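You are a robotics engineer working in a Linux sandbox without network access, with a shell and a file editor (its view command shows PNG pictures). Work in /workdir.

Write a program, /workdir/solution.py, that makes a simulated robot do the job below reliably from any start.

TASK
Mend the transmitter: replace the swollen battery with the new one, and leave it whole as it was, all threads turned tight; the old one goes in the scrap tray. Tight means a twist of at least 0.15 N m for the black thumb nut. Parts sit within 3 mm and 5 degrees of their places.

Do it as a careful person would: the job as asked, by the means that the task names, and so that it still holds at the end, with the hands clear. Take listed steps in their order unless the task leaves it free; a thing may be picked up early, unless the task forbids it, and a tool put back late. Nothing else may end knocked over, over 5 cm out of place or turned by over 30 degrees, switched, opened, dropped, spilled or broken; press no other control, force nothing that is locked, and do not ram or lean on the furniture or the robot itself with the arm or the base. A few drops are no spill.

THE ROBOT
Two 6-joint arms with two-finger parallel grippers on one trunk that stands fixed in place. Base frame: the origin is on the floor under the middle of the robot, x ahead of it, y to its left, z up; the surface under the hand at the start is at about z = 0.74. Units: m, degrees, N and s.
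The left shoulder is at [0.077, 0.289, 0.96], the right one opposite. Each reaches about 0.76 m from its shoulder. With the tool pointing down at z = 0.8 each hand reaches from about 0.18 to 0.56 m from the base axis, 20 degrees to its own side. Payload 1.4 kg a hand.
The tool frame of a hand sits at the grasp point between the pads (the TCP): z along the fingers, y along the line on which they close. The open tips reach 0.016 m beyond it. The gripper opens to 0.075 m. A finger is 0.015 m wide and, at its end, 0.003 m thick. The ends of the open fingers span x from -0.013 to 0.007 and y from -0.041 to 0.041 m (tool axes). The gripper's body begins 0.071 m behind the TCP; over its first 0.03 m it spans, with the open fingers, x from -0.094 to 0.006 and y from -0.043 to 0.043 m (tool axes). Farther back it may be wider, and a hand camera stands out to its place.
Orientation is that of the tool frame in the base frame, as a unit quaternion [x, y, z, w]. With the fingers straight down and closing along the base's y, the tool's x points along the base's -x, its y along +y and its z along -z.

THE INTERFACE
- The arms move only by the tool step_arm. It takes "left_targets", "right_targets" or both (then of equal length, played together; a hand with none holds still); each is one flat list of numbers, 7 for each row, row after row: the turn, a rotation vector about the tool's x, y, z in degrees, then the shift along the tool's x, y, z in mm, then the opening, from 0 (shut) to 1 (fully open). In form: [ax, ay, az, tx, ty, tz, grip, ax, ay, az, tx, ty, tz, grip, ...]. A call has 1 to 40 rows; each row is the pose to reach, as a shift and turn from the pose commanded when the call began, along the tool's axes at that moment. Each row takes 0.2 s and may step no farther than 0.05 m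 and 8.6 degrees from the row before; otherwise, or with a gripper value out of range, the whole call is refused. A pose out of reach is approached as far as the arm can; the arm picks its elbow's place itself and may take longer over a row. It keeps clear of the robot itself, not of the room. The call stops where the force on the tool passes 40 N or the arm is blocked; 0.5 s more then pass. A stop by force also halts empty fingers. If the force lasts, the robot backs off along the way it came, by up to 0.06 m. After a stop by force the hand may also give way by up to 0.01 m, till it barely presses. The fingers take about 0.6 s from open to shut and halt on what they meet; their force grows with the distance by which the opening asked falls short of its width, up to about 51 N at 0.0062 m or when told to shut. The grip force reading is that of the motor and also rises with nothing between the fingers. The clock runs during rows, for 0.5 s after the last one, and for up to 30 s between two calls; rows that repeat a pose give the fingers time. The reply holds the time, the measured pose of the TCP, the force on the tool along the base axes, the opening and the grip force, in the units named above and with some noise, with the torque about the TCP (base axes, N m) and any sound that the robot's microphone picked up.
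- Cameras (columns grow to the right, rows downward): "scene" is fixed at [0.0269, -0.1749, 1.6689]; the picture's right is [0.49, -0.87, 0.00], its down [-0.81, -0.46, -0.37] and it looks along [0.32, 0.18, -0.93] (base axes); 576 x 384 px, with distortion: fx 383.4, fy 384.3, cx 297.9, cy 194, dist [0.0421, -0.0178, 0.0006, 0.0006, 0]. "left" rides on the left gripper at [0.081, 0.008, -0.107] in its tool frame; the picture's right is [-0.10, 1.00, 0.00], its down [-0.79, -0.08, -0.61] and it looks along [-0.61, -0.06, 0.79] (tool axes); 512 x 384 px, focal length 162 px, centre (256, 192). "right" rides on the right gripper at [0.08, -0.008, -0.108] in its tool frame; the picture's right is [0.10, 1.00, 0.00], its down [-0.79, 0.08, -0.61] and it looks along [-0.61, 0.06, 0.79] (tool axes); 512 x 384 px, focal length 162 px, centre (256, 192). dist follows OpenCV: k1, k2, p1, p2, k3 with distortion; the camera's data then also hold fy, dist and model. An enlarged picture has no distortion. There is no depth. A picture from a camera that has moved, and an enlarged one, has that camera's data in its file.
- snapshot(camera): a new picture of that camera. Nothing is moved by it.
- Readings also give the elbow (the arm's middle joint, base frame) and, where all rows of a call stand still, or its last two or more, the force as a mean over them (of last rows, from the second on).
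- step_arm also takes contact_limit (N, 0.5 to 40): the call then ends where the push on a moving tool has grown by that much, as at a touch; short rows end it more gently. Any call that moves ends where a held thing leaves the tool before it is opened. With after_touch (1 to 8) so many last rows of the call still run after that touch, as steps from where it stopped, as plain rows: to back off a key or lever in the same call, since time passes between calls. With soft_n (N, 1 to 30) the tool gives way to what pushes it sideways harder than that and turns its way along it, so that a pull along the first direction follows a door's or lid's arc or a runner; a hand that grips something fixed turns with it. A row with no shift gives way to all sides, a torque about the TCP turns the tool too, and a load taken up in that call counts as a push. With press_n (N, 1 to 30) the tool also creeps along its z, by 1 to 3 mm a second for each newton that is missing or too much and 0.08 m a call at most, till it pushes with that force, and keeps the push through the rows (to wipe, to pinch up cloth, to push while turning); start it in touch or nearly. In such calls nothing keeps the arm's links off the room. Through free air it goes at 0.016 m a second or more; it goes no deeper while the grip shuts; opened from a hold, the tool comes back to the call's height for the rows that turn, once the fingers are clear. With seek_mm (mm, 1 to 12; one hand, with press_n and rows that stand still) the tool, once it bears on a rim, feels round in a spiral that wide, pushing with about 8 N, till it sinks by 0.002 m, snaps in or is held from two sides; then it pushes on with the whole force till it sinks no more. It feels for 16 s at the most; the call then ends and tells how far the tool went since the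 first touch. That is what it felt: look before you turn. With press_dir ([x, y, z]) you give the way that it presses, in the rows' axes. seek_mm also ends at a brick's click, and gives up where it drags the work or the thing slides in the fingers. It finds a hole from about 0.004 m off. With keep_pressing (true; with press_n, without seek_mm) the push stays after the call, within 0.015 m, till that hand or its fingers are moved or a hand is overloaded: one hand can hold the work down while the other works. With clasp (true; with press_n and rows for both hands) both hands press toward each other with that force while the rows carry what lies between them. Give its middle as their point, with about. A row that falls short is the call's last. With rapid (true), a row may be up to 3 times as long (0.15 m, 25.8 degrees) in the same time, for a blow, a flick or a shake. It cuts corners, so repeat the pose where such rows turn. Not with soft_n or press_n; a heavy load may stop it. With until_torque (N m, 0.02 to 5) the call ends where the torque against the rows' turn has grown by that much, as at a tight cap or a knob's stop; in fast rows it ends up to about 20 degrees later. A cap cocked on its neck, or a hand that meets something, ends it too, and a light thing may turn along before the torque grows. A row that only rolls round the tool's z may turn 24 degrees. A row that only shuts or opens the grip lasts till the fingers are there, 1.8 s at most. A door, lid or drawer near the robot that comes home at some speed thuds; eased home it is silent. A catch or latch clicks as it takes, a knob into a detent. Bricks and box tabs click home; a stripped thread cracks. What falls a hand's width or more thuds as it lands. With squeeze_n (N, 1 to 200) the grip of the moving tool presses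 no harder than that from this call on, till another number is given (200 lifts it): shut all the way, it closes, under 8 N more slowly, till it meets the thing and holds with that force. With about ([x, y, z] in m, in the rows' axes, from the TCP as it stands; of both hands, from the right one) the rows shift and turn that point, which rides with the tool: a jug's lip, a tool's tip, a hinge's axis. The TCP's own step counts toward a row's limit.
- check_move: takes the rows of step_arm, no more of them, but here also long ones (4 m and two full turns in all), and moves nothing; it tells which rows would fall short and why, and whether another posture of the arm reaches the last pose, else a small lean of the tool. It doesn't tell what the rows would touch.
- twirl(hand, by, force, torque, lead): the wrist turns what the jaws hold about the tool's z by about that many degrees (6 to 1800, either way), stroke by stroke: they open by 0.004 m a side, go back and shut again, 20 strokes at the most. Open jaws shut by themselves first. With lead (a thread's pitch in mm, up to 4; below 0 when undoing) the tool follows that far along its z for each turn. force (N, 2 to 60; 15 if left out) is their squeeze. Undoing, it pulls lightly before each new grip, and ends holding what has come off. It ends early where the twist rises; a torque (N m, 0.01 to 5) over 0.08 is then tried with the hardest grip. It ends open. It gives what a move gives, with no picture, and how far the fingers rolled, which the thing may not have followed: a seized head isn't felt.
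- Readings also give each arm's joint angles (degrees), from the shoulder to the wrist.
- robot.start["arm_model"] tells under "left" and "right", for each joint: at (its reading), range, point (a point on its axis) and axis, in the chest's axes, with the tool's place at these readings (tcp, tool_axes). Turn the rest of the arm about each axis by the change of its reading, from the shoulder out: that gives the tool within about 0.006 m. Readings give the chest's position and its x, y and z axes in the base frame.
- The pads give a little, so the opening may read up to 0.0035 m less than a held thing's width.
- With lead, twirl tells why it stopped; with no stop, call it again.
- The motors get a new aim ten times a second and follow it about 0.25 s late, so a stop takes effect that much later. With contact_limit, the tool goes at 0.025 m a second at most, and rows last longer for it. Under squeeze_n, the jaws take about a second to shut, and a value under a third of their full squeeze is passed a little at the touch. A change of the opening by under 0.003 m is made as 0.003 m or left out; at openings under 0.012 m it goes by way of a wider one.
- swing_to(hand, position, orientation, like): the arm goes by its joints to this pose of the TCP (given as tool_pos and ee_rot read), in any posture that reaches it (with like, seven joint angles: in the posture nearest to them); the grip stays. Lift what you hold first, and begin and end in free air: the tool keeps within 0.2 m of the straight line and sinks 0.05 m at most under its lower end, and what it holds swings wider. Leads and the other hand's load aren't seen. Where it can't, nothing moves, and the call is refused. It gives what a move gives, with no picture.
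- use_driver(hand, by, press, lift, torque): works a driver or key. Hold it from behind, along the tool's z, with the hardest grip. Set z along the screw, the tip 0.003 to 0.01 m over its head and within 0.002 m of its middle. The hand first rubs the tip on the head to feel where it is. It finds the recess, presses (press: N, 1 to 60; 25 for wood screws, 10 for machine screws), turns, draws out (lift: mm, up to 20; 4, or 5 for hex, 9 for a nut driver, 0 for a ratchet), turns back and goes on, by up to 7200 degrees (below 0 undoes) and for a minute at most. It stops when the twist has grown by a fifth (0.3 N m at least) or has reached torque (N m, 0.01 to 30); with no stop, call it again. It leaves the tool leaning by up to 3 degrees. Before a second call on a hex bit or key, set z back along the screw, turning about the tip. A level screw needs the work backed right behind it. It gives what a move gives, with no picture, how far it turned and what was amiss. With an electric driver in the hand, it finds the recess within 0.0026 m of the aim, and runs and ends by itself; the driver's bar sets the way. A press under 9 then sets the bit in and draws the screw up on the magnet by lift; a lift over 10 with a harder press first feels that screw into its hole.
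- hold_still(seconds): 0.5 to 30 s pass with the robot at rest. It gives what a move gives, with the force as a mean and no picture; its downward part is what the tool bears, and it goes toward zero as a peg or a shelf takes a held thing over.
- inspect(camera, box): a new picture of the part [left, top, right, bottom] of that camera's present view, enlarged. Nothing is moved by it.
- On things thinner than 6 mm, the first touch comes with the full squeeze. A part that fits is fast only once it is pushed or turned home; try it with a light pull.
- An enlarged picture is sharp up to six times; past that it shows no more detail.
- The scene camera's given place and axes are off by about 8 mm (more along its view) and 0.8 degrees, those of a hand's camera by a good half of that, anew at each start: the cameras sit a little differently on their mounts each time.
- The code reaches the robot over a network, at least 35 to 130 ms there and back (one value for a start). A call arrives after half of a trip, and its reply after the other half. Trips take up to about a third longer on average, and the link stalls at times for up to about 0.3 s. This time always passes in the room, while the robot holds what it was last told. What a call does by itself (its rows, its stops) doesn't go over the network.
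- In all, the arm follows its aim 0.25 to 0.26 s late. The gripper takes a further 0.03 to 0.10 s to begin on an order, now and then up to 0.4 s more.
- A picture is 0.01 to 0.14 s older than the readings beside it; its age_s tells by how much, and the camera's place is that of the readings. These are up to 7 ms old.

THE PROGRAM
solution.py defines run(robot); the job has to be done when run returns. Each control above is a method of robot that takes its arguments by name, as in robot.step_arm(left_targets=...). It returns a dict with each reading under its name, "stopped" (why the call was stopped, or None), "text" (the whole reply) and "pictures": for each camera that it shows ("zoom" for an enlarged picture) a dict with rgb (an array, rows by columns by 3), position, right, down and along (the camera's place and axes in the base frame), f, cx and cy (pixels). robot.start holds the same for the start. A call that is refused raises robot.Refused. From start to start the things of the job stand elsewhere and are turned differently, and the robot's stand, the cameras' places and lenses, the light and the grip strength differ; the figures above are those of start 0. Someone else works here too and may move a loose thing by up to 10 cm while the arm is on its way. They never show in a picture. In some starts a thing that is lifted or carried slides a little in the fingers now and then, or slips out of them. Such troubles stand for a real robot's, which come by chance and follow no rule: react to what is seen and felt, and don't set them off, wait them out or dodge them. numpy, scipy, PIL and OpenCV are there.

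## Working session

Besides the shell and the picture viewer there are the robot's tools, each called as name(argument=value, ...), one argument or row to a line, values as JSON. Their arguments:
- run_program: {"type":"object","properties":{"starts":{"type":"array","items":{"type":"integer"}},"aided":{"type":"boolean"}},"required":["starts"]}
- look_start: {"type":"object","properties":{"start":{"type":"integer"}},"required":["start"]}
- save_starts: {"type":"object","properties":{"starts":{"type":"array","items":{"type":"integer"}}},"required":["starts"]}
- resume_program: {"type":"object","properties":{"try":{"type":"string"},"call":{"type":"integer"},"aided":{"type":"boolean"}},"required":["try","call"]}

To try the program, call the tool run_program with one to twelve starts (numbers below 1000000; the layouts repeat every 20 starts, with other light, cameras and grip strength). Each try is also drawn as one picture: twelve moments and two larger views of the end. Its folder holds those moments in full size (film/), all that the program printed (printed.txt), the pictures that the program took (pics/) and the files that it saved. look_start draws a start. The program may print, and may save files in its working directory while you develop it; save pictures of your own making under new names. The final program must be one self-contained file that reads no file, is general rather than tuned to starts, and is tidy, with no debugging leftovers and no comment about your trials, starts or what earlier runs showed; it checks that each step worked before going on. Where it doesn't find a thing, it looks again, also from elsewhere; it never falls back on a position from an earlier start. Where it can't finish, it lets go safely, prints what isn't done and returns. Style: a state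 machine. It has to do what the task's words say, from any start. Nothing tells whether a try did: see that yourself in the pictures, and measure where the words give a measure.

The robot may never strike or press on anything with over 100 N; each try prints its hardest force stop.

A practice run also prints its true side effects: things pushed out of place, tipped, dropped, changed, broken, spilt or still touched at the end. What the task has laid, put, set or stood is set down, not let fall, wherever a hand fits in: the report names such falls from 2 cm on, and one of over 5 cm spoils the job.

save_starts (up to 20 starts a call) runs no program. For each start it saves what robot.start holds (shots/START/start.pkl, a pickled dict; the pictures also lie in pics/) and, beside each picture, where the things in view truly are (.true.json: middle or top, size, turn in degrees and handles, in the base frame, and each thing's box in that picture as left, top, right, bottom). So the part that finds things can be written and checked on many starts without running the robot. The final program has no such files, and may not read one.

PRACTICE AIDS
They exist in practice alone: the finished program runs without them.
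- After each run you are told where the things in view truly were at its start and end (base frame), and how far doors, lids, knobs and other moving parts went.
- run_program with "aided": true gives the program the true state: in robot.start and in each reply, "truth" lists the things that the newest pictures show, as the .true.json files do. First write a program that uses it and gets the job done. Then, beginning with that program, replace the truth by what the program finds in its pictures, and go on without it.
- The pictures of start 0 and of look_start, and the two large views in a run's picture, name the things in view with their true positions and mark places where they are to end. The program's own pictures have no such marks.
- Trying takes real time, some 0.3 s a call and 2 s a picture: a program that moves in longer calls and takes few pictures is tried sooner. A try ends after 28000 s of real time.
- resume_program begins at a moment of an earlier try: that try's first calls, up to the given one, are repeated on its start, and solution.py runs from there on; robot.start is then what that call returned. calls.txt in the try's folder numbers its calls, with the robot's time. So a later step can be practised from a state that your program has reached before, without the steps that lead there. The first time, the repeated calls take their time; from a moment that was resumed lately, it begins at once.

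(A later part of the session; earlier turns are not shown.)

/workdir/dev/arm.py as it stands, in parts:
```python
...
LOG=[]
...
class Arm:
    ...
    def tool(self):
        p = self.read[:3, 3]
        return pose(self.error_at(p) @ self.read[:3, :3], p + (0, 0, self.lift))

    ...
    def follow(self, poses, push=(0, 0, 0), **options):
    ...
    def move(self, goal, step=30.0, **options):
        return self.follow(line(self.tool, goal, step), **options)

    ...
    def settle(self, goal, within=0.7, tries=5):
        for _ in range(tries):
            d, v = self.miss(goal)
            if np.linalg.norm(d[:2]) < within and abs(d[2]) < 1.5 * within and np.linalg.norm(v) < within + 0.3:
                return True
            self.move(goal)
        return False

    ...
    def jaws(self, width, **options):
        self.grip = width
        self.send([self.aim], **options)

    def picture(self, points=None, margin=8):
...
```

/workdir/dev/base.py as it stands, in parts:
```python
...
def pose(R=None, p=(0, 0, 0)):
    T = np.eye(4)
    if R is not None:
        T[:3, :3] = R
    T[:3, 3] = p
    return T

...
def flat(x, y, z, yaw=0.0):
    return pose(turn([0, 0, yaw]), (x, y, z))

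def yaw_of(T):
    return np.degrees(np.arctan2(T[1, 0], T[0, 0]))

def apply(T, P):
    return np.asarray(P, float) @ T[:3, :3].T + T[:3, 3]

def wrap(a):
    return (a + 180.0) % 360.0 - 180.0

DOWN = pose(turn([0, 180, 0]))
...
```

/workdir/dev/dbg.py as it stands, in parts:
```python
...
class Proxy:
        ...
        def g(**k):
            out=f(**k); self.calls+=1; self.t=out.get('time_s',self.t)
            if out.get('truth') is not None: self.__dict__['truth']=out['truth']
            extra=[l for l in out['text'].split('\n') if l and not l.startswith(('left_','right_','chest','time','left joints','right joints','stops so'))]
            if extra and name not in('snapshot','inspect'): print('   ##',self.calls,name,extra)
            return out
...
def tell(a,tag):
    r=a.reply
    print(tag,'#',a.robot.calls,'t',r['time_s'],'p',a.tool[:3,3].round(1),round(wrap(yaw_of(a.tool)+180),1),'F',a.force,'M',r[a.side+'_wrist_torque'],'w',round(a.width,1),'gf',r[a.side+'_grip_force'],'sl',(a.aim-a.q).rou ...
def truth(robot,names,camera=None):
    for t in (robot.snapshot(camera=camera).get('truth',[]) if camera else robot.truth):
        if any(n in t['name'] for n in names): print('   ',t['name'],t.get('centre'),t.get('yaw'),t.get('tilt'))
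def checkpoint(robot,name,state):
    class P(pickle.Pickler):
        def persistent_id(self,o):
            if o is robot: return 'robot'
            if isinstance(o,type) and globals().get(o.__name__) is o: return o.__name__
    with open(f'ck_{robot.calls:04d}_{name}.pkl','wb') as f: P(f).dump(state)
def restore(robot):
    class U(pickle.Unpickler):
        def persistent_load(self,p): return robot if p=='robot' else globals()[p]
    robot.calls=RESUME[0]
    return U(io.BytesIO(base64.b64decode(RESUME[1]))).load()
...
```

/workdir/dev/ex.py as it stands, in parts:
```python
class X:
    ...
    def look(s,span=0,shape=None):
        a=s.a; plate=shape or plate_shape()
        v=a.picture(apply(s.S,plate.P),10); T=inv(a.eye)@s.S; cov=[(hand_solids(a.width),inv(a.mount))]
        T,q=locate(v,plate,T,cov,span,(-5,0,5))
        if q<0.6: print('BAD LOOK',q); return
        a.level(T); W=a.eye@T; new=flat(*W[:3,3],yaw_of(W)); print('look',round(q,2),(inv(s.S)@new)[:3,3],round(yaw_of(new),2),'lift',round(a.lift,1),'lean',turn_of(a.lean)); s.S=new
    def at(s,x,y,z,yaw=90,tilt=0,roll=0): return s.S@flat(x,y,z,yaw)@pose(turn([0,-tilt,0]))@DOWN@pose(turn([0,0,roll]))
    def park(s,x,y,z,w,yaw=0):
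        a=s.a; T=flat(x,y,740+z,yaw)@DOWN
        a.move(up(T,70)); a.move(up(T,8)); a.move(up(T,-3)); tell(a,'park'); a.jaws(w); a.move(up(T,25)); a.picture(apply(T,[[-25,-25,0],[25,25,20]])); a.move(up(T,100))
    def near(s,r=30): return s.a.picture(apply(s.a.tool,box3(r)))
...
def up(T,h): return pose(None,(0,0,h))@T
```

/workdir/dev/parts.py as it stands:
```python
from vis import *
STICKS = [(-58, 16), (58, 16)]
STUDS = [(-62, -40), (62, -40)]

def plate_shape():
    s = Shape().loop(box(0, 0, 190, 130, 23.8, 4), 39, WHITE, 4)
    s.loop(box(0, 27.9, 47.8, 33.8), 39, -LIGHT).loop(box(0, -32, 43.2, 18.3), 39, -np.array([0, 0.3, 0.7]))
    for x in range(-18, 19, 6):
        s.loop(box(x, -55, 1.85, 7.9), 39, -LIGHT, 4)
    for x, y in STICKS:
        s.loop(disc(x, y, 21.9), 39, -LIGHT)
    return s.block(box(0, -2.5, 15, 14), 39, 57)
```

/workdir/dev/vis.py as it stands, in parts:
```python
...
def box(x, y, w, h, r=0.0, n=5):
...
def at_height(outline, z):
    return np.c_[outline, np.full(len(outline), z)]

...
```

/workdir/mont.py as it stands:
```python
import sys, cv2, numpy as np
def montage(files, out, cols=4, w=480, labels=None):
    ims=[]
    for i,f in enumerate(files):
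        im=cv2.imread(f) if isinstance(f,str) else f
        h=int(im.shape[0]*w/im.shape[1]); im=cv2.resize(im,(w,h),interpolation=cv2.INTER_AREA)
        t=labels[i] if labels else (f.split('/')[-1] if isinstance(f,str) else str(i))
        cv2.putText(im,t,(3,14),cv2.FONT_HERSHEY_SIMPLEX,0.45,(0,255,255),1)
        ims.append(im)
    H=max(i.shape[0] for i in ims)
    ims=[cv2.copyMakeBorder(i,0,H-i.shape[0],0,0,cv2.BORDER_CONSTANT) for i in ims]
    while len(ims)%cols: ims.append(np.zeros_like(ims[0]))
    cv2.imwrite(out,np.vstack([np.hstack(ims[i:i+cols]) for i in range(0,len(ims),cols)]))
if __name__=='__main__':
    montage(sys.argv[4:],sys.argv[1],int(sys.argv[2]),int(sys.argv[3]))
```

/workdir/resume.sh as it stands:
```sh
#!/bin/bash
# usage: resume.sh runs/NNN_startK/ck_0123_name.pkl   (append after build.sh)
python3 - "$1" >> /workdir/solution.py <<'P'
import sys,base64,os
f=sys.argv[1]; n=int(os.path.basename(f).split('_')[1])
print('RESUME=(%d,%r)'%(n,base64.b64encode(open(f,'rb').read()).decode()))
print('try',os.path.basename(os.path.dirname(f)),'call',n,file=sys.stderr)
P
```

```bash
cd /workdir && cut -c1-190 runs/011_start8/printed.txt | grep -v "housing.*0.766\] -8[234].0 0" | grep -v "0.383, 0.107\|0.38, 0.112" | head -150
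```

```text
0.9714285714285714
look 0.97 [ 2.47 -1.61  0.  ] -81.25 lift -0.0 lean [-0.06 -0.43  0.  ]
look 0.95 [-2.21  4.4   0.  ] -80.86 lift 0.1 lean [-0.22 -0.23  0.  ]
look 0.92 [ 1.3  -0.88  0.  ] -81.24 lift 0.6 lean [-0.24 -0.25  0.  ]
at knob # 15 t 10.5 p [419.6 231.  796.2] 8.9 F [-0.5 -0.4  0.4] M [0.04, 0.01, -0.03] w 38.0 gf 0.0 sl [ 0.3  0.5 -0.3  0.1 -0.2  0.2]
grip # 17 t 12.2 p [420.1 230.7 796.3] 8.9 F [ 0.6  0.3 -0.4] M [0.0, 0.02, 0.04] w 23.6 gf 21.8 sl [ 0.3  0.3 -0.  -0.1 -0.1  0.2]
   ## 18 step_arm ['heard: pop']
pry 8 # 18 t 13.2 p [420.2 230.4 795.9] 8.8 F [ 2.6 -1.1  2.1] M [-0.05, 0.07, -0.02] w 23.5 gf 21.5 sl [ 0.2 -0.2  0.7 -0.7  0.5  0.3]
    blue stick knob [0.425, 0.232, 0.79] -84.0 2
    blue stick knob [0.438, 0.117, 0.79] -84.0 0
   ## 20 step_arm ['heard: snap']
    blue stick knob [0.426, 0.232, 0.79] -84.0 0
    blue stick knob [0.438, 0.117, 0.79] -84.0 0
look 0.93 [-1.57  0.14  0.  ] -80.9 lift 0.4 lean [-0.22 -0.44  0.  ]
regrip # 29 t 20.9 p [426.1 233.  800.9] 9.5 F [-0.8 -0.7  0.5] M [0.0, -0.01, 0.02] w 23.8 gf 21.6 sl [-0.1 -0.4 -0.3  0.1  0.4  0. ]
lift # 31 t 22.5 p [422.5 235.5 805.5] 9.4 F [ 1.9 -0.3 -7. ] M [0.23, -0.06, 0.04] w 23.8 gf 21.7 sl [-0.1 -2.3 -1.4  2.2 -0.3 -0.6]
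    transmitter housing [0.451, 0.182, 0.768] -83.0 1
    blue stick knob [0.423, 0.236, 0.793] -84.0 1
    blue stick knob [0.436, 0.121, 0.791] -83.0 1
still on
look 0.95 [-3.79 -7.75  0.  ] -80.84 lift -0.4 lean [-0.04 -0.33 -0.  ]
look 0.94 [-0.07  1.09  0.  ] -80.84 lift -0.0 lean [-0.06 -0.12 -0.  ]
at knob # 48 t 35.2 p [426.5 119.9 795.7] 9.3 F [-2.4 -0.4 -0.5] M [0.03, -0.02, 0.01] w 37.8 gf 0.0 sl [-0.2  0.6 -0.6  0.4 -0.2 -0.5]
grip # 50 t 36.8 p [426.6 120.  795.9] 9.3 F [ 1.  -0.5  0.5] M [0.05, -0.04, 0.01] w 23.6 gf 21.0 sl [-0.1  0.4 -0.3  0.1  0.  -0.4]
   ## 51 step_arm ['heard: pop']
pry 8 # 51 t 38.0 p [425.8 118.6 796.4] 9.2 F [ 3.1 -1.8  2.7] M [0.0, 0.06, -0.03] w 23.6 gf 21.4 sl [ 0.2 -0.2  0.9 -1.1  1.   0.3]
    blue stick knob [0.423, 0.237, 0.79] -84.0 0
    blue stick knob [0.436, 0.122, 0.792] -84.0 4
    blue stick knob [0.423, 0.237, 0.79] -84.0 0
    blue stick knob [0.436, 0.122, 0.791] -85.0 0
look 0.94 [-0.36 -0.58  0.  ] -80.77 lift -0.2 lean [ 0.13 -0.26 -0.  ]
regrip # 61 t 44.8 p [434.8 120.8 801.5] 9.6 F [-2.1  1.2  0.6] M [-0.01, -0.02, 0.03] w 23.8 gf 21.3 sl [-0.2  0.5 -0.4  0.3  0.1 -0. ]
lift # 63 t 46.4 p [435.3 122.8 816.9] 9.4 F [ 2.3 -1.3 -0.8] M [-0.01, -0.01, 0.0] w 23.8 gf 21.5 sl [ 0.  -1.2 -0.4  0.5  0.5 -0.3]
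    blue stick knob [0.423, 0.237, 0.79] -84.0 0
    blue stick knob [0.436, 0.123, 0.806] -86.0 1
park # 68 t 51.9 p [327.4 370.8 758.7] 0.1 F [-1.  -0.7  4.1] M [0.03, -0.01, -0.01] w 23.8 gf 22.0 sl [-0.   1.1  0.1 -0.8 -0.4 -0.3]
look 0.91 [-1.86  6.33  0.  ] -80.9 lift 0.3 lean [-0.35 -0.48  0.  ]
look 0.91 [-0.16  0.44  0.  ] -80.75 lift 0.4 lean [-0.13 -0.28  0.  ]
back # 82 t 64.4 p [365.1 233.5 796.9] -116.9 F [ 0.6 -0.6 -0.3] M [0.01, 0.0, 0.04] w 37.8 gf 0.0 sl [-0.1 -0.5  0.  -0.   0.  -0.9]
miss [1.89 0.76 1.09] [ 0.05  0.03 -0.18]
look 0.88 [-2.67 -1.03  0.  ] -80.87 lift 0.2 lean [ 0.1  -0.43 -0.  ]
grip # 87 t 68.6 p [364.7 236.8 796.4] -117.1 F [ 1.2 -0.7  0.6] M [0.08, 0.11, 0.01] w 21.8 gf 21.1 sl [-0.2 -0.6  0.   0.1 -0.  -0.5]
stroke # 88 t 71.6 p [369.  238.4 796.8] 92.9 F [ 0.5 -0.2 -0.4] M [0.02, -0.15, -0.09] w 20.7 gf 22.1 sl [-0.3 -0.9  0.7  0.2 -0.7  0.3]
miss [-3.34 -1.56  1.15] [-0.67  0.58 -0.13]
pull # 89 t 72.4 p [368.  238.3 796.9] 92.9 F [ 2.1 -0.3 -4. ] M [0.03, -0.03, -0.05] w 20.6 gf 21.5 sl [-0.2 -1.1 -0.7  1.1 -0.2  0.2]
rise 0.09999999999990905
    black thumb nut [0.367, 0.235, 0.787] 113.0 0
    black thumb nut [0.381, 0.112, 0.786] -83.0 0
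back # 93 t 76.8 p [364.1 236.  797. ] -117.1 F [ 2.2 -1.1 -1.6] M [-0.01, 0.06, 0.03] w 39.6 gf 0.0 sl [-0.  -0.7  0.2 -0.1  0.  -0.8]
miss [1.56 0.84 1.35] [ 0.03 -0.07 -0.14]
grip # 94 t 78.6 p [364.4 235.9 797.3] -117.3 F [1.9 0.6 0.8] M [-0.04, 0.08, 0.01] w 21.8 gf 21.9 sl [-0.  -0.4 -0.1  0.2  0.  -0.6]
stroke # 95 t 81.6 p [368.4 237.8 797.4] 92.9 F [ 3.7 -1.   0.3] M [0.03, 0.13, -0.04] w 21.8 gf 21.1 sl [-0.  -0.7  0.3  0.6 -0.1  0.5]
miss [-2.74 -0.96  0.95] [-0.02  0.76 -0.13]
pull # 96 t 82.4 p [368.2 237.4 797.5] 93.1 F [ 1.1 -0.8 -2.5] M [-0.02, -0.04, -0.04] w 21.8 gf 21.1 sl [-0.1 -1.2 -0.6  1.1 -0.   0.1]
rise 0.09999999999990905
    black thumb nut [0.366, 0.235, 0.787] -36.0 0
    black thumb nut [0.381, 0.112, 0.786] -83.0 0
back # 100 t 86.8 p [364.6 236.2 797.5] -117.1 F [ 1.   0.2 -0.3] M [0.02, 0.03, 0.04] w 39.8 gf 0.0 sl [ 0.  -0.6  0.1  0.   0.  -0.8]
miss [1.06 0.64 1.25] [ 0.07  0.08 -0.14]
grip # 101 t 88.7 p [364.1 236.4 797.2] -117.3 F [-0.9  1.5 -0.1] M [-0.06, -0.1, 0.02] w 21.9 gf 21.2 sl [ 0.  -0.5 -0.2  0.3 -0.1 -0.5]
stroke # 102 t 91.7 p [368.7 237.1 797.8] 92.6 F [1.6 0.1 0.9] M [0.01, -0.08, -0.06] w 21.8 gf 21.7 sl [-0.3 -0.8  0.6  0.3 -0.3  0.6]
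miss [-3.04 -0.26  0.95] [-0.27  0.67  0.19]
pull # 103 t 92.5 p [367.9 237.4 797.8] 92.8 F [ 0.2 -0.6 -4.9] M [0.02, 0.0, -0.03] w 21.8 gf 21.5 sl [-0.1 -1.2 -0.7  1.1 -0.1  0.3]
rise 0.0
    black thumb nut [0.366, 0.235, 0.787] 171.0 0
    black thumb nut [0.381, 0.112, 0.786] -83.0 0
back # 107 t 97.0 p [364.6 236.6 798.4] -116.8 F [ 2.8  0.4 -1.5] M [-0.01, 0.03, 0.04] w 39.8 gf 0.1 sl [ 0.1 -0.6  0.3 -0.2 -0.  -1. ]
miss [1.06 0.24 0.75] [-0.03  0.02 -0.4 ]
look 0.89 [-0.39 -0.51  0.  ] -80.51 lift 0.2 lean [ 0.03 -0.36  0.  ]
grip # 109 t 98.8 p [363.7 236.4 798.6] -117.5 F [-1.   0.1  0.6] M [0.04, 0.05, 0.04] w 20.8 gf 21.3 sl [ 0.1 -0.3 -0.  -0.1  0.1 -0.3]
stroke # 110 t 101.8 p [368.  237.4 798.4] 93.1 F [ 2.2 -0.3  1.2] M [0.12, -0.02, -0.06] w 20.8 gf 21.8 sl [-0.1 -0.9  0.8  0.1 -0.2  0.6]
miss [-3.24 -0.56  0.78] [-0.13  0.52  0.07]
pull # 111 t 102.6 p [367.5 237.4 798.9] 93.5 F [ 2.4 -0.9 -1.8] M [0.01, 0.0, 0.02] w 20.8 gf 21.0 sl [-0.  -0.9 -0.9  1.3  0.1 -0. ]
rise 0.4999999999998863
    black thumb nut [0.365, 0.235, 0.788] 22.0 0
    black thumb nut [0.381, 0.112, 0.786] -83.0 0
back # 115 t 107.1 p [364.3 236.8 799.1] -116.7 F [ 2.  -0.3 -0.2] M [0.01, 0.03, 0.0] w 39.8 gf 0.0 sl [ 0.2 -0.6  0.4 -0.3  0.1 -0.6]
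miss [0.46 0.04 0.48] [ 0.13  0.01 -0.19]
grip # 116 t 108.9 p [363.6 236.8 798.9] -117.1 F [ 2.5 -0.6  0.4] M [0.01, 0.15, 0.02] w 21.8 gf 21.3 sl [ 0.1 -0.4  0.  -0.   0.  -0.3]
stroke # 117 t 111.9 p [367.5 236.8 798.6] 93.0 F [ 1.8  0.  -0.2] M [0.02, -0.08, -0.06] w 21.8 gf 21.3 sl [-0.2 -0.8  0.5  0.3 -0.1  0.6]
miss [-2.74  0.04  0.98] [-0.05  0.6   0.15]
pull # 118 t 112.8 p [367.  236.6 799. ] 93.2 F [ 1.6 -0.2 -3.9] M [0.01, 0.02, -0.03] w 21.8 gf 21.9 sl [-0.2 -1.1 -0.7  1.1 -0.   0. ]
rise 0.39999999999997726
    black thumb nut [0.365, 0.235, 0.788] -127.0 0
    black thumb nut [0.381, 0.112, 0.786] -83.0 0
back # 122 t 117.2 p [363.9 236.5 799.3] -116.7 F [ 1.9 -0.6 -1.5] M [0.02, 0.02, 0.03] w 39.8 gf 0.0 sl [ 0.1 -0.5  0.2 -0.1  0.  -0.7]
miss [0.86 0.34 0.68] [ 0.07  0.1  -0.19]
grip # 123 t 119.0 p [363.1 236.6 798.8] -117.1 F [ 1.1  0.5 -0.6] M [0.03, 0.06, 0.07] w 21.8 gf 21.1 sl [ 0.1 -0.5 -0.   0.   0.1 -0.3]
stroke # 124 t 122.0 p [367.3 237.5 799.1] 93.3 F [ 1.3  0.3 -0.4] M [0.04, -0.04, -0.06] w 21.7 gf 21.0 sl [-0.2 -0.8  0.6  0.1 -0.2  0.3]
miss [-2.54 -0.66  0.88] [-0.2   0.43 -0.18]
pull # 125 t 122.8 p [367.1 237.4 799.5] 93.3 F [ 2.3 -0.5 -4.2] M [0.02, -0.02, -0.06] w 21.7 gf 20.5 sl [-0.1 -1.1 -0.7  1.3 -0.2  0.2]
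rise 0.3999999999998636
    black thumb nut [0.365, 0.235, 0.789] 80.0 0
    black thumb nut [0.381, 0.112, 0.786] -83.0 0
back # 129 t 127.2 p [364.  237.2 799.9] -116.7 F [ 1.4 -0.8 -0.5] M [-0.01, 0.04, 0.04] w 39.7 gf 0.1 sl [ 0.2 -0.6  0.3 -0.2 -0.1 -0.7]
miss [ 0.76 -0.36  0.48] [-0.03  0.04 -0.19]
grip # 130 t 129.0 p [362.7 236.7 799.3] -117.2 F [ 0.1  0.  -0.5] M [0.0, -0.02, 0.03] w 20.8 gf 20.6 sl [ 0.1 -0.4 -0.2  0.   0.1 -0.2]
stroke # 131 t 132.0 p [367.4 237.2 799.5] 93.1 F [ 3.7 -0.4  0.1] M [0.07, 0.04, -0.02] w 20.8 gf 20.5 sl [-0.2 -0.9  0.7  0.1 -0.2  0.5]
miss [-2.64 -0.36  0.88] [-0.2   0.43  0.07]
pull # 132 t 132.8 p [366.8 237.3 800. ] 93.5 F [ 1.6 -1.  -3.3] M [-0.02, -0.02, -0.02] w 20.8 gf 20.8 sl [-0.2 -1.  -0.8  1.2 -0.2 -0.1]
rise 0.5
    black thumb nut [0.365, 0.235, 0.79] -68.0 0
    black thumb nut [0.381, 0.112, 0.786] -82.0 0
back # 136 t 137.2 p [363.6 237.2 800.3] -116.7 F [ 1.9 -0.5 -0.5] M [0.02, 0.08, 0.02] w 39.8 gf 0.1 sl [ 0.2 -0.5  0.2 -0.2 -0.1 -0.7]
miss [ 1.16 -0.36  0.48] [-0.03  0.04 -0.19]
grip # 137 t 139.2 p [362.8 237.2 800.1] -117.0 F [ 1.4 -0.8 -0.4] M [0.02, 0.1, 0.04] w 21.8 gf 27.0 sl [ 0.2 -0.3 -0.2  0.   0.  -0.4]
stroke # 138 t 142.2 p [366.9 237.1 800.2] 93.1 F [ 2.4 -0.7 -0.1] M [0.06, 0.01, -0.05] w 21.8 gf 27.1 sl [-0.3 -0.8  0.6  0.  -0.2  0.5]
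miss [-2.14 -0.26  0.58] [-0.2   0.43  0.07]
pull # 139 t 143.0 p [366.4 237.2 800.4] 93.1 F [-0.2 -0.4 -3.8] M [0.01, 0.01, -0.03] w 21.8 gf 26.8 sl [-0.2 -1.1 -0.7  1.1 -0.1  0.3]
rise 0.20000000000004547
    black thumb nut [0.364, 0.235, 0.79] 142.0 0
    black thumb nut [0.381, 0.112, 0.786] -82.0 0
back # 143 t 147.5 p [363.3 235.8 799.9] -116.8 F [ 2.2 -0.1 -0.4] M [0.0, 0.06, 0.05] w 39.8 gf 0.0 sl [-0.  -0.8  0.4 -0.4  0.1 -0.7]
miss [1.46 1.04 1.28] [-0.01 -0.21 -0.04]
look 0.9 [-1.09 -1.1   0.  ] -79.91 lift -0.1 lean [ 0.05 -0.5   0.  ]
grip # 148 t 151.7 p [362.5 237.9 800.7] -116.1 F [-1.5 -0.3 -1.1] M [-0.03, -0.09, 0.01] w 21.7 gf 21.5 sl [ 0.2  0.3 -0.6 -0.1  0.1  0.2]
stroke # 149 t 155.2 p [366.5 237.7 800.8] 93.6 F [ 2.1 -0.1  0.2] M [0.06, 0.04, -0.01] w 21.3 gf 26.1 sl [-0.2 -0.7  0.6  0.4 -0.2  0.7]
miss [-3.58 -0.49  0.39] [-0.12  0.82  0.18]
pull # 150 t 156.0 p [366.3 237.7 801.1] 93.8 F [ 1.3 -0.4 -3.9] M [0.0, 0.02, -0.02] w 21.3 gf 26.0 sl [-0.1 -1.2 -0.6  1.1 -0.1  0.1]
rise 0.3000000000000682
    black thumb nut [0.364, 0.235, 0.79] -14.0 0
    black thumb nut [0.381, 0.112, 0.786] -82.0 0
back # 154 t 160.6 p [361.2 237.4 800.8] -116.2 F [ 3.7 -0.1 -0.7] M [-0.02, 0.01, 0.01] w 40.3 gf 0.0 sl [ 0.2 -0.5  0.1 -0.2  0.2 -0.4]
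miss [ 1.72 -0.19  0.79] [ 0.16 -0.11 -0.01]
grip # 155 t 162.5 p [361.7 236.5 800.6] -116.7 F [ 1.   1.3 -0.6] M [-0.02, 0.01, 0.0] w 21.1 gf 20.5 sl [ 0.1 -0.5  0.   0.   0.2 -0.2]
stroke # 156 t 165.6 p [366.3 238.5 800.7] 93.5 F [2.1 0.1 1. ] M [0.09, -0.1, -0.08] w 20.7 gf 25.7 sl [-0.1 -0.8  0.6  0.4 -0.4  0.8]
miss [-3.38 -1.29  0.89] [-0.36  0.73  0.26]
pull # 157 t 166.3 p [365.8 237.8 800.8] 93.5 F [ 1.3  0.  -3.4] M [-0.01, -0.07, -0.08] w 20.7 gf 25.8 sl [-0.3 -1.1 -0.7  1.2 -0.4  0.1]
rise 0.10000000000002274
    black thumb nut [0.364, 0.235, 0.791] -159.0 0
back # 161 t 170.9 p [362.1 237.8 801.5] -116.4 F [ 0.6 -0.8 -0.3] M [0.01, 0.04, 0.03] w 39.7 gf 0.0 sl [ 0.3 -0.5  0.3 -0.3  0.  -0.2]
miss [ 0.82 -0.59  0.49] [ 0.   -0.07  0.15]
grip # 162 t 172.5 p [361.3 237.2 801.1] -116.7 F [ 0.1  1.1 -0.4] M [0.03, -0.05, -0.02] w 21.9 gf 22.1 sl [ 0.1 -0.4 -0.1  0.  -0.  -0.1]
stroke # 163 t 175.4 p [365.5 237.9 801.3] 93.8 F [1.6 0.6 0.4] M [0.02, 0.02, -0.02] w 21.9 gf 21.8 sl [-0.1 -0.6  0.3  0.5 -0.1  0.5]
miss [-2.58 -0.69  0.69] [-0.04  0.74 -0.06]
pull # 164 t 176.3 p [365.2 237.4 806.1] 93.8 F [-0.9  0.7 -1.3] M [-0.01, -0.01, -0.07] w 21.9 gf 21.0 sl [-0.2 -0.3 -0.6  0.5 -0.1  0.2]
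rise 4.800000000000068
    black thumb nut [0.363, 0.235, 0.796] 51.0 1
pull more # 166 t 177.2 p [363.8 238.1 809.4] 93.8 F [-0.4  0.  -0.8] M [-0.02, -0.02, -0.02] w 21.9 gf 21.8 sl [-0.2 -0.4 -0.9  0.7 -0.1 -0.4]
    black thumb nut [0.362, 0.236, 0.799] 51.0 1
                                                                                                                                                                                              
```

```bash
cd /workdir
cd dev && cat > e8.py <<'E'
def run2(robot):
    s=X(robot); a=s.a; a.grip=38
    a.move(s.at(0,20,130)); s.look(25)
    for n,(x,y) in enumerate(STICKS):
        def hold(z,tilt=0): return s.at(x,y,z+2,90,tilt)@pose(None,(5,0,2))
        a.move(hold(100)); s.look(10); a.move(hold(57)); s.look(); a.settle(hold(55.5)); tell(a,'at knob')
        a.jaws(0,squeeze_n=25)
        for t in (7,12,18):
            a.move(hold(55.5,t),push=(0,0,-1)); tell(a,f'pry {t}')
            if 'pop' in a.reply['text']: break
        a.move(hold(62,t/2)); tell(a,'lift'); a.move(hold(80,t/2)); tell(a,'lift'); s.near(); truth(robot,['knob'])
        a.move(hold(100)); s.park(330+50*n,370,17,38)
    for n,(x,y) in enumerate(STUDS):
        a.move(s.at(x,y,100)); s.look(10); a.move(s.at(x,y,58)); s.look()
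        d=apply(s.S,[x,y,0])-a.chain.points[0]; mid=np.degrees(np.arctan2(d[1],d[0]))-yaw_of(s.S)
        for k in range(14):
            z=58+0.47*k
            now=mid+wrap(yaw_of(a.tool)+180-yaw_of(s.S)-mid); a.grip=36
            a.follow([s.at(x,y,z,w) for w in np.r_[now,np.linspace(now,mid-108,11)[1:]]],rapid=True)
            if k%4==0: s.look(); a.settle(s.at(x,y,z,mid-108),1.2)
            a.jaws(0); g=a.tool
            a.follow([s.at(x,y,z+h,w) for w,h in zip(np.linspace(mid-108,mid+108,12)[1:],[0]*10+[4])],rapid=True); rise=a.tool[2,3]-g[2,3]; print(k,'rise',round(rise,1),a.force)
            if rise>2.5:
                a.move(up(a.tool,6)); tell(a,'pull more')
                if a.tool[2,3]-g[2,3]>7: break
            a.jaws(36)
        a.move(up(a.tool,15)); s.near(40); truth(robot,['nut','housing']); a.move(s.at(x,y,100,mid+50)); a.move(s.at(x,y,100,mid)); s.park(330+50*n,425,18,38)
    checkpoint(robot,'nuts_off',s)
    a.move(s.at(0,-2.5,110)); s.look(10)
    a.move(s.at(-62,-40,62)); s.near(); a.move(s.at(-58,16,75)); s.near()
    a.grip=30; a.move(s.at(0,-2.5,80)); a.move(s.at(0,-2.5,58)); s.look(); a.settle(s.at(0,-2.5,58)); tell(a,'at lug')
    a.jaws(0,squeeze_n=200); tell(a,'lug')
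    for z in (63,70,80,110):
        a.move(s.at(0,-2.5,z)); tell(a,'lift'); a.picture(apply(s.S,at_height(box(0,0,200,140),39+z-58))); truth(robot,['plate','housing','board','pad'])
    T=flat(400,560,740+58-34,0)@DOWN
    a.move(up(T,110)); a.move(up(T,30)); a.move(up(T,8)); tell(a,'down'); a.move(up(T,0)); tell(a,'down'); a.move(up(T,-5)); tell(a,'down'); a.jaws(30); a.move(up(T,50)); a.picture(); truth(robot,['plate']); a.move(up(T,120))
    checkpoint(robot,'plate_off',s)
    a.grip=75
    for x,y,z,yaw,tilt in ((0,20,130,90,0),(0,10,80,90,0),(0,0,90,150,0),(0,0,90,30,0),(0,-20,80,90,20)):
        a.move(s.at(x,y,z,yaw,tilt)); a.picture(apply(s.S,at_height(box(0,0,200,140),30))); LOG[-1]['S']=s.S
    truth(robot,['plate','housing','board','pad','battery'])
    checkpoint(robot,'seen',s)
E
cd .. && ./build.sh base.py vis.py arm.py parts.py dbg.py ex.py e8.py && python3 -c "import solution"
```

```text
(no output)
```

run_program(
  starts=[8,13,28,33],
  aided=true,
)

```text
start 8: the program ran to its end; ended at 308 s after 228 calls; force stops 0; side effects: none; picture: runs/012_start8/film.png
truly, at the start (base frame, m): transmitter housing middle [0.453, 0.177, 0.766], turned -84.0 degrees; screen board middle [0.416, 0.173, 0.774], turned -84.0 degrees; orange key pad middle [0.384, 0.17, 0.776], turned -84.0 degrees; white face plate middle [0.416, 0.173, 0.785], turned -84.0 degrees; new battery middle [0.454, -0.202, 0.749], turned 85.0 degrees; black thumb nut middle [0.37, 0.23, 0.786], turned -84.0 degrees; black thumb nut middle [0.383, 0.107, 0.786], turned -84.0 degrees; blue stick knob middle [0.426, 0.232, 0.79], turned -84.0 degrees; blue stick knob middle [0.438, 0.117, 0.79], turned -84.0 degrees; scrap top [0.37, -0.061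, 0.744], turned -73.0 degrees; scrap tray middle [0.37, -0.061, 0.754], turned -73.0 degrees; leaflet middle [0.721, 0.185, 0.873], turned -94.0 degrees
truly, at the end (base frame, m): transmitter housing middle [0.436, 0.183, 0.766], turned -85.0 degrees; screen board middle [0.399, 0.179, 0.774], turned -85.0 degrees; orange key pad middle [0.367, 0.177, 0.776], turned -85.0 degrees; white face plate middle [0.403, 0.561, 0.752], turned -92.0 degrees; new battery middle [0.454, -0.202, 0.749], turned 85.0 degrees; black thumb nut middle [0.332, 0.425, 0.747], turned 35.0 degrees; black thumb nut middle [0.382, 0.425, 0.747], turned 67.0 degrees; blue stick knob middle [0.334, 0.37, 0.749], turned -93.0 degrees; blue stick knob middle [0.385, 0.371, 0.749], turned -94.0 degrees; scrap top [0.37, -0.061, 0.744], turned -73.0 degrees; scrap tray middle [0.37, -0.061, 0.754], turned -73.0 degrees; leaflet middle [0.721, 0.185, 0.873], turned -94.0 degrees
] 7.8 F [ 0.1  0.6 -3.3] M [0.0, -0.01, 0.01] w 15.3 gf 55.5 sl [ 0.2 -0.9 -0.9  0.7 -0.1  0.2]
    transmitter housing [0.436, 0.183, 0.766] -85.0 0
    screen board [0.399, 0.179, 0.774] -85.0 0
    orange key pad [0.367, 0.177, 0.776] -85.0 0
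    white face plate [0.397, 0.18, 0.833] -85.0 1
down # 212 t 288.5 p [399.9 559.2 770.3] -0.1 F [ 0.6  0.5 -0.2] M [-0.03, 0.01, -0.01] w 15.3 gf 55.0 sl [ 0.2  0.2  0.9 -0.7 -0.   0.4]
down # 213 t 289.3 p [400.6 562.3 766.4] 0.2 F [0.1 0.6 0.9] M [0.1, 0.07, -0.04] w 15.3 gf 54.5 sl [ 0.2  0.7  0.7 -0.5 -0.2  0.1]
down # 214 t 290.1 p [400.7 561.6 766.2] 0.1 F [ 1.  -0.4  3.4] M [0.2, 0.23, -0.02] w 15.3 gf 54.9 sl [ 0.1  1.3  0.8 -1.2 -0.7 -0.5]
    white face plate [0.403, 0.561, 0.752] -92.0 0
    transmitter housing [0.436, 0.183, 0.766] -85.0 0
    screen board [0.399, 0.179, 0.774] -85.0 0
    orange key pad [0.367, 0.177, 0.776] -85.0 0
    white face plate [0.403, 0.561, 0.752] -92.0 0
    new battery [0.454, -0.202, 0.749] 85.0 0

start 13: the program ran to its end; ended at 104 s after 78 calls; force stops 0; side effects: none; picture: runs/012_start13/film.png
truly, at the start (base frame, m): transmitter housing middle [0.368, 0.163, 0.766], turned -96.0 degrees; screen board middle [0.33, 0.167, 0.774], turned -96.0 degrees; orange key pad middle [0.299, 0.171, 0.776], turned -96.0 degrees; white face plate middle [0.33, 0.167, 0.785], turned -96.0 degrees; new battery middle [0.48, -0.013, 0.749], turned -156.0 degrees; black thumb nut middle [0.297, 0.233, 0.786], turned -96.0 degrees; black thumb nut middle [0.284, 0.11, 0.786], turned -96.0 degrees; blue stick knob middle [0.352, 0.223, 0.79], turned -96.0 degrees; blue stick knob middle [0.34, 0.108, 0.79], turned -96.0 degrees; scrap top [0.268, -0.049, 0.744], turned -91.0 degrees; scrap tray middle [0.268, -0.049, 0.754], turned -91.0 degrees; leaflet middle [0.688, -0.045, 0.873], turned -82.0 degrees
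truly, at the end (base frame, m): transmitter housing middle [0.295, 0.34, 0.778], turned -160.0 degrees; screen board middle [0.281, 0.375, 0.785], turned -160.0 degrees; orange key pad middle [0.27, 0.405, 0.787], turned -160.0 degrees; white face plate middle [0.28, 0.374, 0.797], turned -160.0 degrees; new battery middle [0.48, -0.013, 0.749], turned -156.0 degrees; black thumb nut middle [0.324, 0.433, 0.806], turned 18.0 degrees; black thumb nut middle [0.209, 0.391, 0.789], turned -160.0 degrees; blue stick knob middle [0.335, 0.374, 0.749], turned -95.0 degrees; blue stick knob middle [0.386, 0.373, 0.749], turned -94.0 degrees; scrap top [0.268, -0.049, 0.744], turned -91.0 degrees; scrap tray middle [0.268, -0.049, 0.754], turned -91.0 degrees; leaflet middle [0.688, -0.045, 0.873], turned -82.0 degrees
0.8   7.4   3.1 -10.   -2.3   1.1]
BAD LOOK 0.02601978892242644
BAD LOOK 0.03708130524986054
   ## 69 step_arm ['left hand out of reach, approached as far as the arm can: row 4 (row 4: the arm would meet the other arm; short by 0.001 m and 4.0 degrees)']
BAD LOOK 0.021484684326327094
   ## 77 step_arm ['left hand out of reach, approached as far as the arm can: row 7 (row 7: joint 6 at its end (1 is at the shoulder); short by 0.002 m and 9.0 degrees)']
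0 rise -3.4 [ 2.7 -1.  -0.7]
Traceback (most recent call last):
  File "solution.py", line 481, in run
    try: run2(p)
         ~~~~^^^
  File "solution.py", line 521, in run2
    a.follow([s.at(x,y,z,w) for w in np.r_[now,np.linspace(now,mid-108,11)[1:]]],rapid=True)
    ~~~~~~~~^^^^^^^^^^^^^^^^^^^^^^^^^^^^^^^^^^^^^^^^^^^^^^^^^^^^^^^^^^^^^^^^^^^^^^^^^^^^^^^^
  File "solution.py", line 389, in follow
    raise Trouble(f'the {self.side} arm cannot reach {T[:3, 3].round()}')
<run_path>.Trouble: the left arm cannot reach [287. 118. 798.]

start 28: the program ran to its end; ended at 290 s after 215 calls; force stops 0; side effects: none; picture: runs/012_start28/film.png
truly, at the start (base frame, m): transmitter housing middle [0.453, 0.177, 0.766], turned -84.0 degrees; screen board middle [0.416, 0.173, 0.774], turned -84.0 degrees; orange key pad middle [0.384, 0.17, 0.776], turned -84.0 degrees; white face plate middle [0.416, 0.173, 0.785], turned -84.0 degrees; new battery middle [0.454, -0.202, 0.749], turned 85.0 degrees; black thumb nut middle [0.37, 0.23, 0.786], turned -84.0 degrees; black thumb nut middle [0.383, 0.107, 0.786], turned -84.0 degrees; blue stick knob middle [0.426, 0.232, 0.79], turned -84.0 degrees; blue stick knob middle [0.438, 0.117, 0.79], turned -84.0 degrees; scrap top [0.37, -0.061, 0.744], turned -73.0 degrees; scrap tray middle [0.37, -0.061, 0.754], turned -73.0 degrees; leaflet middle [0.721, 0.185, 0.873], turned -94.0 degrees
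truly, at the end (base frame, m): transmitter housing middle [0.433, 0.184, 0.766], turned -86.0 degrees; screen board middle [0.396, 0.181, 0.774], turned -86.0 degrees; orange key pad middle [0.364, 0.179, 0.776], turned -86.0 degrees; white face plate middle [0.403, 0.561, 0.752], turned -93.0 degrees; new battery middle [0.454, -0.202, 0.749], turned 85.0 degrees; black thumb nut middle [0.331, 0.424, 0.747], turned -158.0 degrees; black thumb nut middle [0.383, 0.425, 0.747], turned 65.0 degrees; blue stick knob middle [0.335, 0.369, 0.749], turned -93.0 degrees; blue stick knob middle [0.385, 0.371, 0.749], turned -94.0 degrees; scrap top [0.37, -0.061, 0.744], turned -73.0 degrees; scrap tray middle [0.37, -0.061, 0.754], turned -73.0 degrees; leaflet middle [0.721, 0.185, 0.873], turned -94.0 degrees
1 F [ 2.  -0.3 -2.1] M [-0.03, -0.04, 0.01] w 15.4 gf 55.1 sl [ 0.2 -0.8 -1.1  1.   0.4  0.5]
    transmitter housing [0.433, 0.184, 0.766] -86.0 0
    screen board [0.396, 0.181, 0.774] -86.0 0
    orange key pad [0.364, 0.179, 0.776] -86.0 0
    white face plate [0.394, 0.182, 0.834] -86.0 0
down # 199 t 270.2 p [398.9 560.5 770.3] -0.1 F [-1.1  0.5 -0.6] M [-0.03, 0.05, -0.03] w 15.4 gf 54.9 sl [ 0.3  0.4  0.5 -0.4  0.3  0.6]
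down # 200 t 271.0 p [399.5 561.  765.9] 0.0 F [-0.7 -0.2  0.6] M [0.02, 0.01, 0.0] w 15.4 gf 54.7 sl [ 0.2  0.6  0.8 -0.9 -0.1  0.4]
down # 201 t 271.8 p [399.4 561.6 765.2] 0.0 F [ 0.1 -0.1  1.6] M [0.18, 0.12, 0.0] w 15.4 gf 54.8 sl [ 0.3  1.2  0.6 -1.2 -0.6  0.3]
    white face plate [0.403, 0.561, 0.752] -93.0 0
    transmitter housing [0.433, 0.184, 0.766] -86.0 0
    screen board [0.396, 0.181, 0.774] -86.0 0
    orange key pad [0.364, 0.179, 0.776] -86.0 0
    white face plate [0.403, 0.561, 0.752] -93.0 0
    new battery [0.454, -0.202, 0.749] 85.0 0

start 33: the program ran to its end; ended at 107 s after 77 calls; force stops 1, the hardest at 42 N; side effects: none; picture: runs/012_start33/film.png
truly, at the start (base frame, m): transmitter housing middle [0.368, 0.163, 0.766], turned -96.0 degrees; screen board middle [0.33, 0.167, 0.774], turned -96.0 degrees; orange key pad middle [0.299, 0.171, 0.776], turned -96.0 degrees; white face plate middle [0.33, 0.167, 0.785], turned -96.0 degrees; new battery middle [0.48, -0.013, 0.749], turned -156.0 degrees; black thumb nut middle [0.297, 0.233, 0.786], turned -96.0 degrees; black thumb nut middle [0.284, 0.11, 0.786], turned -96.0 degrees; blue stick knob middle [0.352, 0.223, 0.79], turned -96.0 degrees; blue stick knob middle [0.34, 0.108, 0.79], turned -96.0 degrees; scrap top [0.268, -0.049, 0.744], turned -91.0 degrees; scrap tray middle [0.268, -0.049, 0.754], turned -91.0 degrees; leaflet middle [0.688, -0.045, 0.873], turned -82.0 degrees
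truly, at the end (base frame, m): transmitter housing middle [0.303, 0.341, 0.777], turned -152.0 degrees; screen board middle [0.284, 0.373, 0.784], turned -152.0 degrees; orange key pad middle [0.268, 0.401, 0.786], turned -152.0 degrees; white face plate middle [0.283, 0.372, 0.796], turned -152.0 degrees; new battery middle [0.48, -0.013, 0.749], turned -156.0 degrees; black thumb nut middle [0.318, 0.437, 0.804], turned 18.0 degrees; black thumb nut middle [0.21, 0.378, 0.789], turned -152.0 degrees; blue stick knob middle [0.34, 0.404, 0.749], turned -93.0 degrees; blue stick knob middle [0.385, 0.374, 0.749], turned -96.0 degrees; scrap top [0.268, -0.049, 0.744], turned -91.0 degrees; scrap tray middle [0.268, -0.049, 0.754], turned -91.0 degrees; leaflet middle [0.688, -0.045, 0.873], turned -82.0 degrees
0.5 gf 23.3 sl [0. 0. 0. 0. 0. 0.]
BAD LOOK 0.024696852542384753
BAD LOOK 0.03477889141184218
   ## 68 step_arm ['left hand out of reach, approached as far as the arm can: row 4 (row 4: the arm would meet the other arm; short by 0.004 m and 17.0 degrees)']
BAD LOOK 0.026982359076889766
   ## 76 step_arm ['left hand out of reach, approached as far as the arm can: row 7 (row 7: joint 6 at its end (1 is at the shoulder); short by 0.003 m and 21.0 degrees)']
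0 rise -5.1 [0.1 0.7 0.3]
Traceback (most recent call last):
  File "solution.py", line 481, in run
    try: run2(p)
         ~~~~^^^
  File "solution.py", line 521, in run2
    a.follow([s.at(x,y,z,w) for w in np.r_[now,np.linspace(now,mid-108,11)[1:]]],rapid=True)
    ~~~~~~~~^^^^^^^^^^^^^^^^^^^^^^^^^^^^^^^^^^^^^^^^^^^^^^^^^^^^^^^^^^^^^^^^^^^^^^^^^^^^^^^^
  File "solution.py", line 389, in follow
    raise Trouble(f'the {self.side} arm cannot reach {T[:3, 3].round()}')
<run_path>.Trouble: the left arm cannot reach [288. 119. 798.]
```

```bash
cd /workdir && for s in 13 33 8 28; do echo == $s; grep -E "rise|pop|pry|pull more|##" runs/012_start$s/printed.txt | cut -c1-120 | tr '\n' ';' | sed 's/\[ */[/g; s/  */ /g' | cut -c1-1700; echo; done; ls runs/012_start8/pics/*.png | tail -16 | xargs -n1 basename | tr '\n' ' '; ls runs/012_start8; python3 mont.py m.png 3 500 $(ls runs/012_start8/pics/*.png | tail -12 | sed -n '1,12p')
```

```text
== 13
 ## 10 step_arm ['heard: pop'];pry 7 # 10 t 7.3 p [344.3 225.3 795. ] -1.8 F [2.1 -0.5 2.3] M [0.0, 0.04, 0.0] w 23.5 gf 21.5 sl [0.4 -0.4 0.6 -0.8; ## 32 step_arm ['heard: pop'];pry 7 # 32 t 26.7 p [332.8 115.4 794.6] -0.8 F [2. -1. 0.9] M [0.01, 0.09, -0.01] w 23.5 gf 21.5 sl [0.3 -0.4 0.5 ;0 rise 6.1 [0.5 -2. -2.8];pull more # 53 t 48.4 p [295.1 236.6 804.2] 92.4 F [1.5 -1.6 -5. ] M [0.0, 0.03, -0.05] w 20.6 gf 24.7 sl [-0.3 -1.3 -0; ## 69 step_arm ['left hand out of reach, approached as far as the arm can: row 4 (row 4: the arm would meet the other; ## 77 step_arm ['left hand out of reach, approached as far as the arm can: row 7 (row 7: joint 6 at its end (1 is at ;0 rise -3.4 [2.7 -1. -0.7];

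== 33
 ## 13 step_arm ['heard: pop'];pry 7 # 13 t 9.9 p [344.6 225.5 794.9] -1.0 F [1.7 -0.8 -0.1] M [-0.04, 0.0, -0.04] w 23.4 gf 22.0 sl [0.4 -0.4 0.6 -; ## 31 step_arm ['heard: pop'];pry 7 # 31 t 25.6 p [332. 114.9 794. ] -1.2 F [2.1 -1. 1.2] M [0.02, 0.09, 0.02] w 23.4 gf 24.9 sl [0.3 -0.5 0.5 -;0 rise 6.4 [3.5 -0.8 -3. ];pull more # 52 t 47.6 p [296.3 236.6 804.8] 92.4 F [0.9 -1.4 -4.9] M [-0.03, 0.03, -0.03] w 20.9 gf 23.0 sl [-0.3 -1.5 ; ## 59 step_arm ['stopped in row 2 (left hand): the force on the tool passed its limit at 42 N (the readings are from ; ## 68 step_arm ['left hand out of reach, approached as far as the arm can: row 4 (row 4: the arm would meet the other; ## 76 step_arm ['left hand out of reach, approached as far as the arm can: row 7 (row 7: joint 6 at its end (1 is at ;0 rise -5.1 [0.1 0.7 0.3];

== 8
 ## 14 step_arm ['heard: pop'];pry 7 # 14 t 10.9 p [420.4 230.9 795.6] 9.0 F [2.6 -0.9 2.5] M [-0.07, 0.07, 0.0] w 23.5 gf 21.7 sl [0.3 -0.5 1.1 -1; ## 33 step_arm ['heard: pop'];pry 7 # 33 t 28.0 p [431.2 114.1 795.7] 8.9 F [3. -1. 1.6] M [-0.05, 0.06, -0.05] w 23.5 gf 21.8 sl [0.2 -0.3 0.9 ;0 rise 0.5 [2.9 -1.7 -2.3];1 rise 1.3 [2.6 -1.3 -2.9];2 rise 0.4 [2.3 -0.2 -2. ];3 rise 0.6 [1.7 -1.5 -1.6];4 rise 0.8 [2.8 -1.6 -1.9];5 rise 0.8 [2.2 -0.5 -2.3];6 rise 0.5 [1.5 -1.4 -1.7];7 rise 0.7 [2.5 -0.6 -2.3];8 rise 0.6 [3.8 -1.1 -3.8];9 rise 0.3 [3.6 -1.5 -1.7];10 rise 4.0 [2.4 -0.9 -1.8];pull more # 104 t 139.0 p [358.6 231.8 811. ] 97.1 F [-0.5 -0.4 -1.8] M [-0.02, -0.04, 0.0] w 21.9 gf 21.5 sl [-0. -0.9;0 rise 0.2 [1. -2.1 -0.3];1 rise 0.5 [2.5 -1.8 -0.7];2 rise 1.3 [2. -0.9 -0.9];3 rise 1.1 [2.2 -2.4 -1.9];4 rise 0.2 [0. -1.3 -0.7];5 rise 0.4 [1.8 -0.9 -1.5];6 rise 1.1 [1.6 -1.6 -1.2];7 rise 1.0 [-1.3 -2.4 0. ];8 rise 0.5 [0.5 -1.7 -1.6];9 rise 1.2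 [1.5 -2.1 -0.1];10 rise 3.4 [2. -2.6 -0.6];pull more # 175 t 254.7 p [365.8 113.9 810.3] 73.5 F [1.9 -1.3 -1.2] M [-0.01, -0.01, 0.03] w 20.8 gf 26.2 sl [-0.1 -0.;

== 28
pry 7 # 14 t 10.6 p [419.5 230.1 795.2] 9.8 F [2.4 -0.4 2.4] M [-0.02, 0.04, -0.01] w 23.7 gf 22.0 sl [0.1 -0.3 0.6 ; ## 15 step_arm ['heard: pop'];pry 12 # 15 t 11.3 p [419.4 230.4 796.1] 9.7 F [1.7 0.1 2.6] M [0.03, 0.06, -0.05] w 23.7 gf 22.0 sl [0.2 -0.1 0.7 -0.; ## 33 step_arm ['heard: pop'];pry 7 # 33 t 27.6 p [431.9 114.1 795.9] 9.7 F [4.1 -1.9 2.4] M [0.01, 0.08, -0.04] w 23.4 gf 21.9 sl [0.4 -0.3 0.9 -;0 rise 0.1 [0.4 -1.4 -1. ];1 rise 0.5 [2.7 -0.6 -1.5];2 rise 0.6 [2.9 -1.3 -4.5];3 rise 0.3 [-0.6 -1.4 0.3];4 rise 0.5 [1.3 -0.9 -3.2];5 rise 0.2 [1.1 -0.5 -1. ];6 rise 0.9 [2.6 -0.1 -3.7];7 rise 0.7 [2.1 0. -3.1];8 rise 1.4 [2.7 -1.9 -2.5];9 rise 3.7 [1.6 -0.5 -1.2];pull more # 96 t 125.7 p [357.5 233.3 812. ] 97.6 F [-0.3 0.5 -1.5] M [-0.02, -0.01, 0.01] w 20.8 gf 23.4 sl [0.1 -0.4;0 rise 0.3 [1.9 -1.3 -0.9];1 rise 0.5 [1.6 -1. -0.8];2 rise 0.2 [-0.9 -1.7 0.1];3 rise 1.3 [1.3 -2.3 0.4];4 rise 1.8 [1.5 -0.9 -0.2];5 rise 0.4 [0.5 -2.9 -1. ];6 rise 1.1 [2.3 -2. -2.3];7 rise 1.1 [1.5 -1.9 -1.1];8 rise 0.3 [-0.7 -2.1 -1.4];9 rise 1.3 [-0.6 -1.9 -0.7];10 rise 3.6 [3.2 -3.5 -2. ];pull more # 163 t 237.3 p [359.5 115.7 811.2] 72.7 F [0. -0.1 -1.7] M [-0.04, 0.0, -0.01] w 20.6 gf 23.2 sl [-0.2 -0.7;

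210_zoom.png 219_zoom.png 222_zoom.png 224_zoom.png 226_zoom.png 230_zoom.png 238_zoom.png 240_zoom.png 242_zoom.png 244_zoom.png 253_left.png 256_zoom.png 258_zoom.png 260_zoom.png 263_zoom.png 265_zoom.png calls.txt
ck_0186_nuts_off.pkl
ck_0218_plate_off.pkl
ck_0228_seen.pkl
film
film.png
log.pkl
pics
printed.txt
solution.py
```

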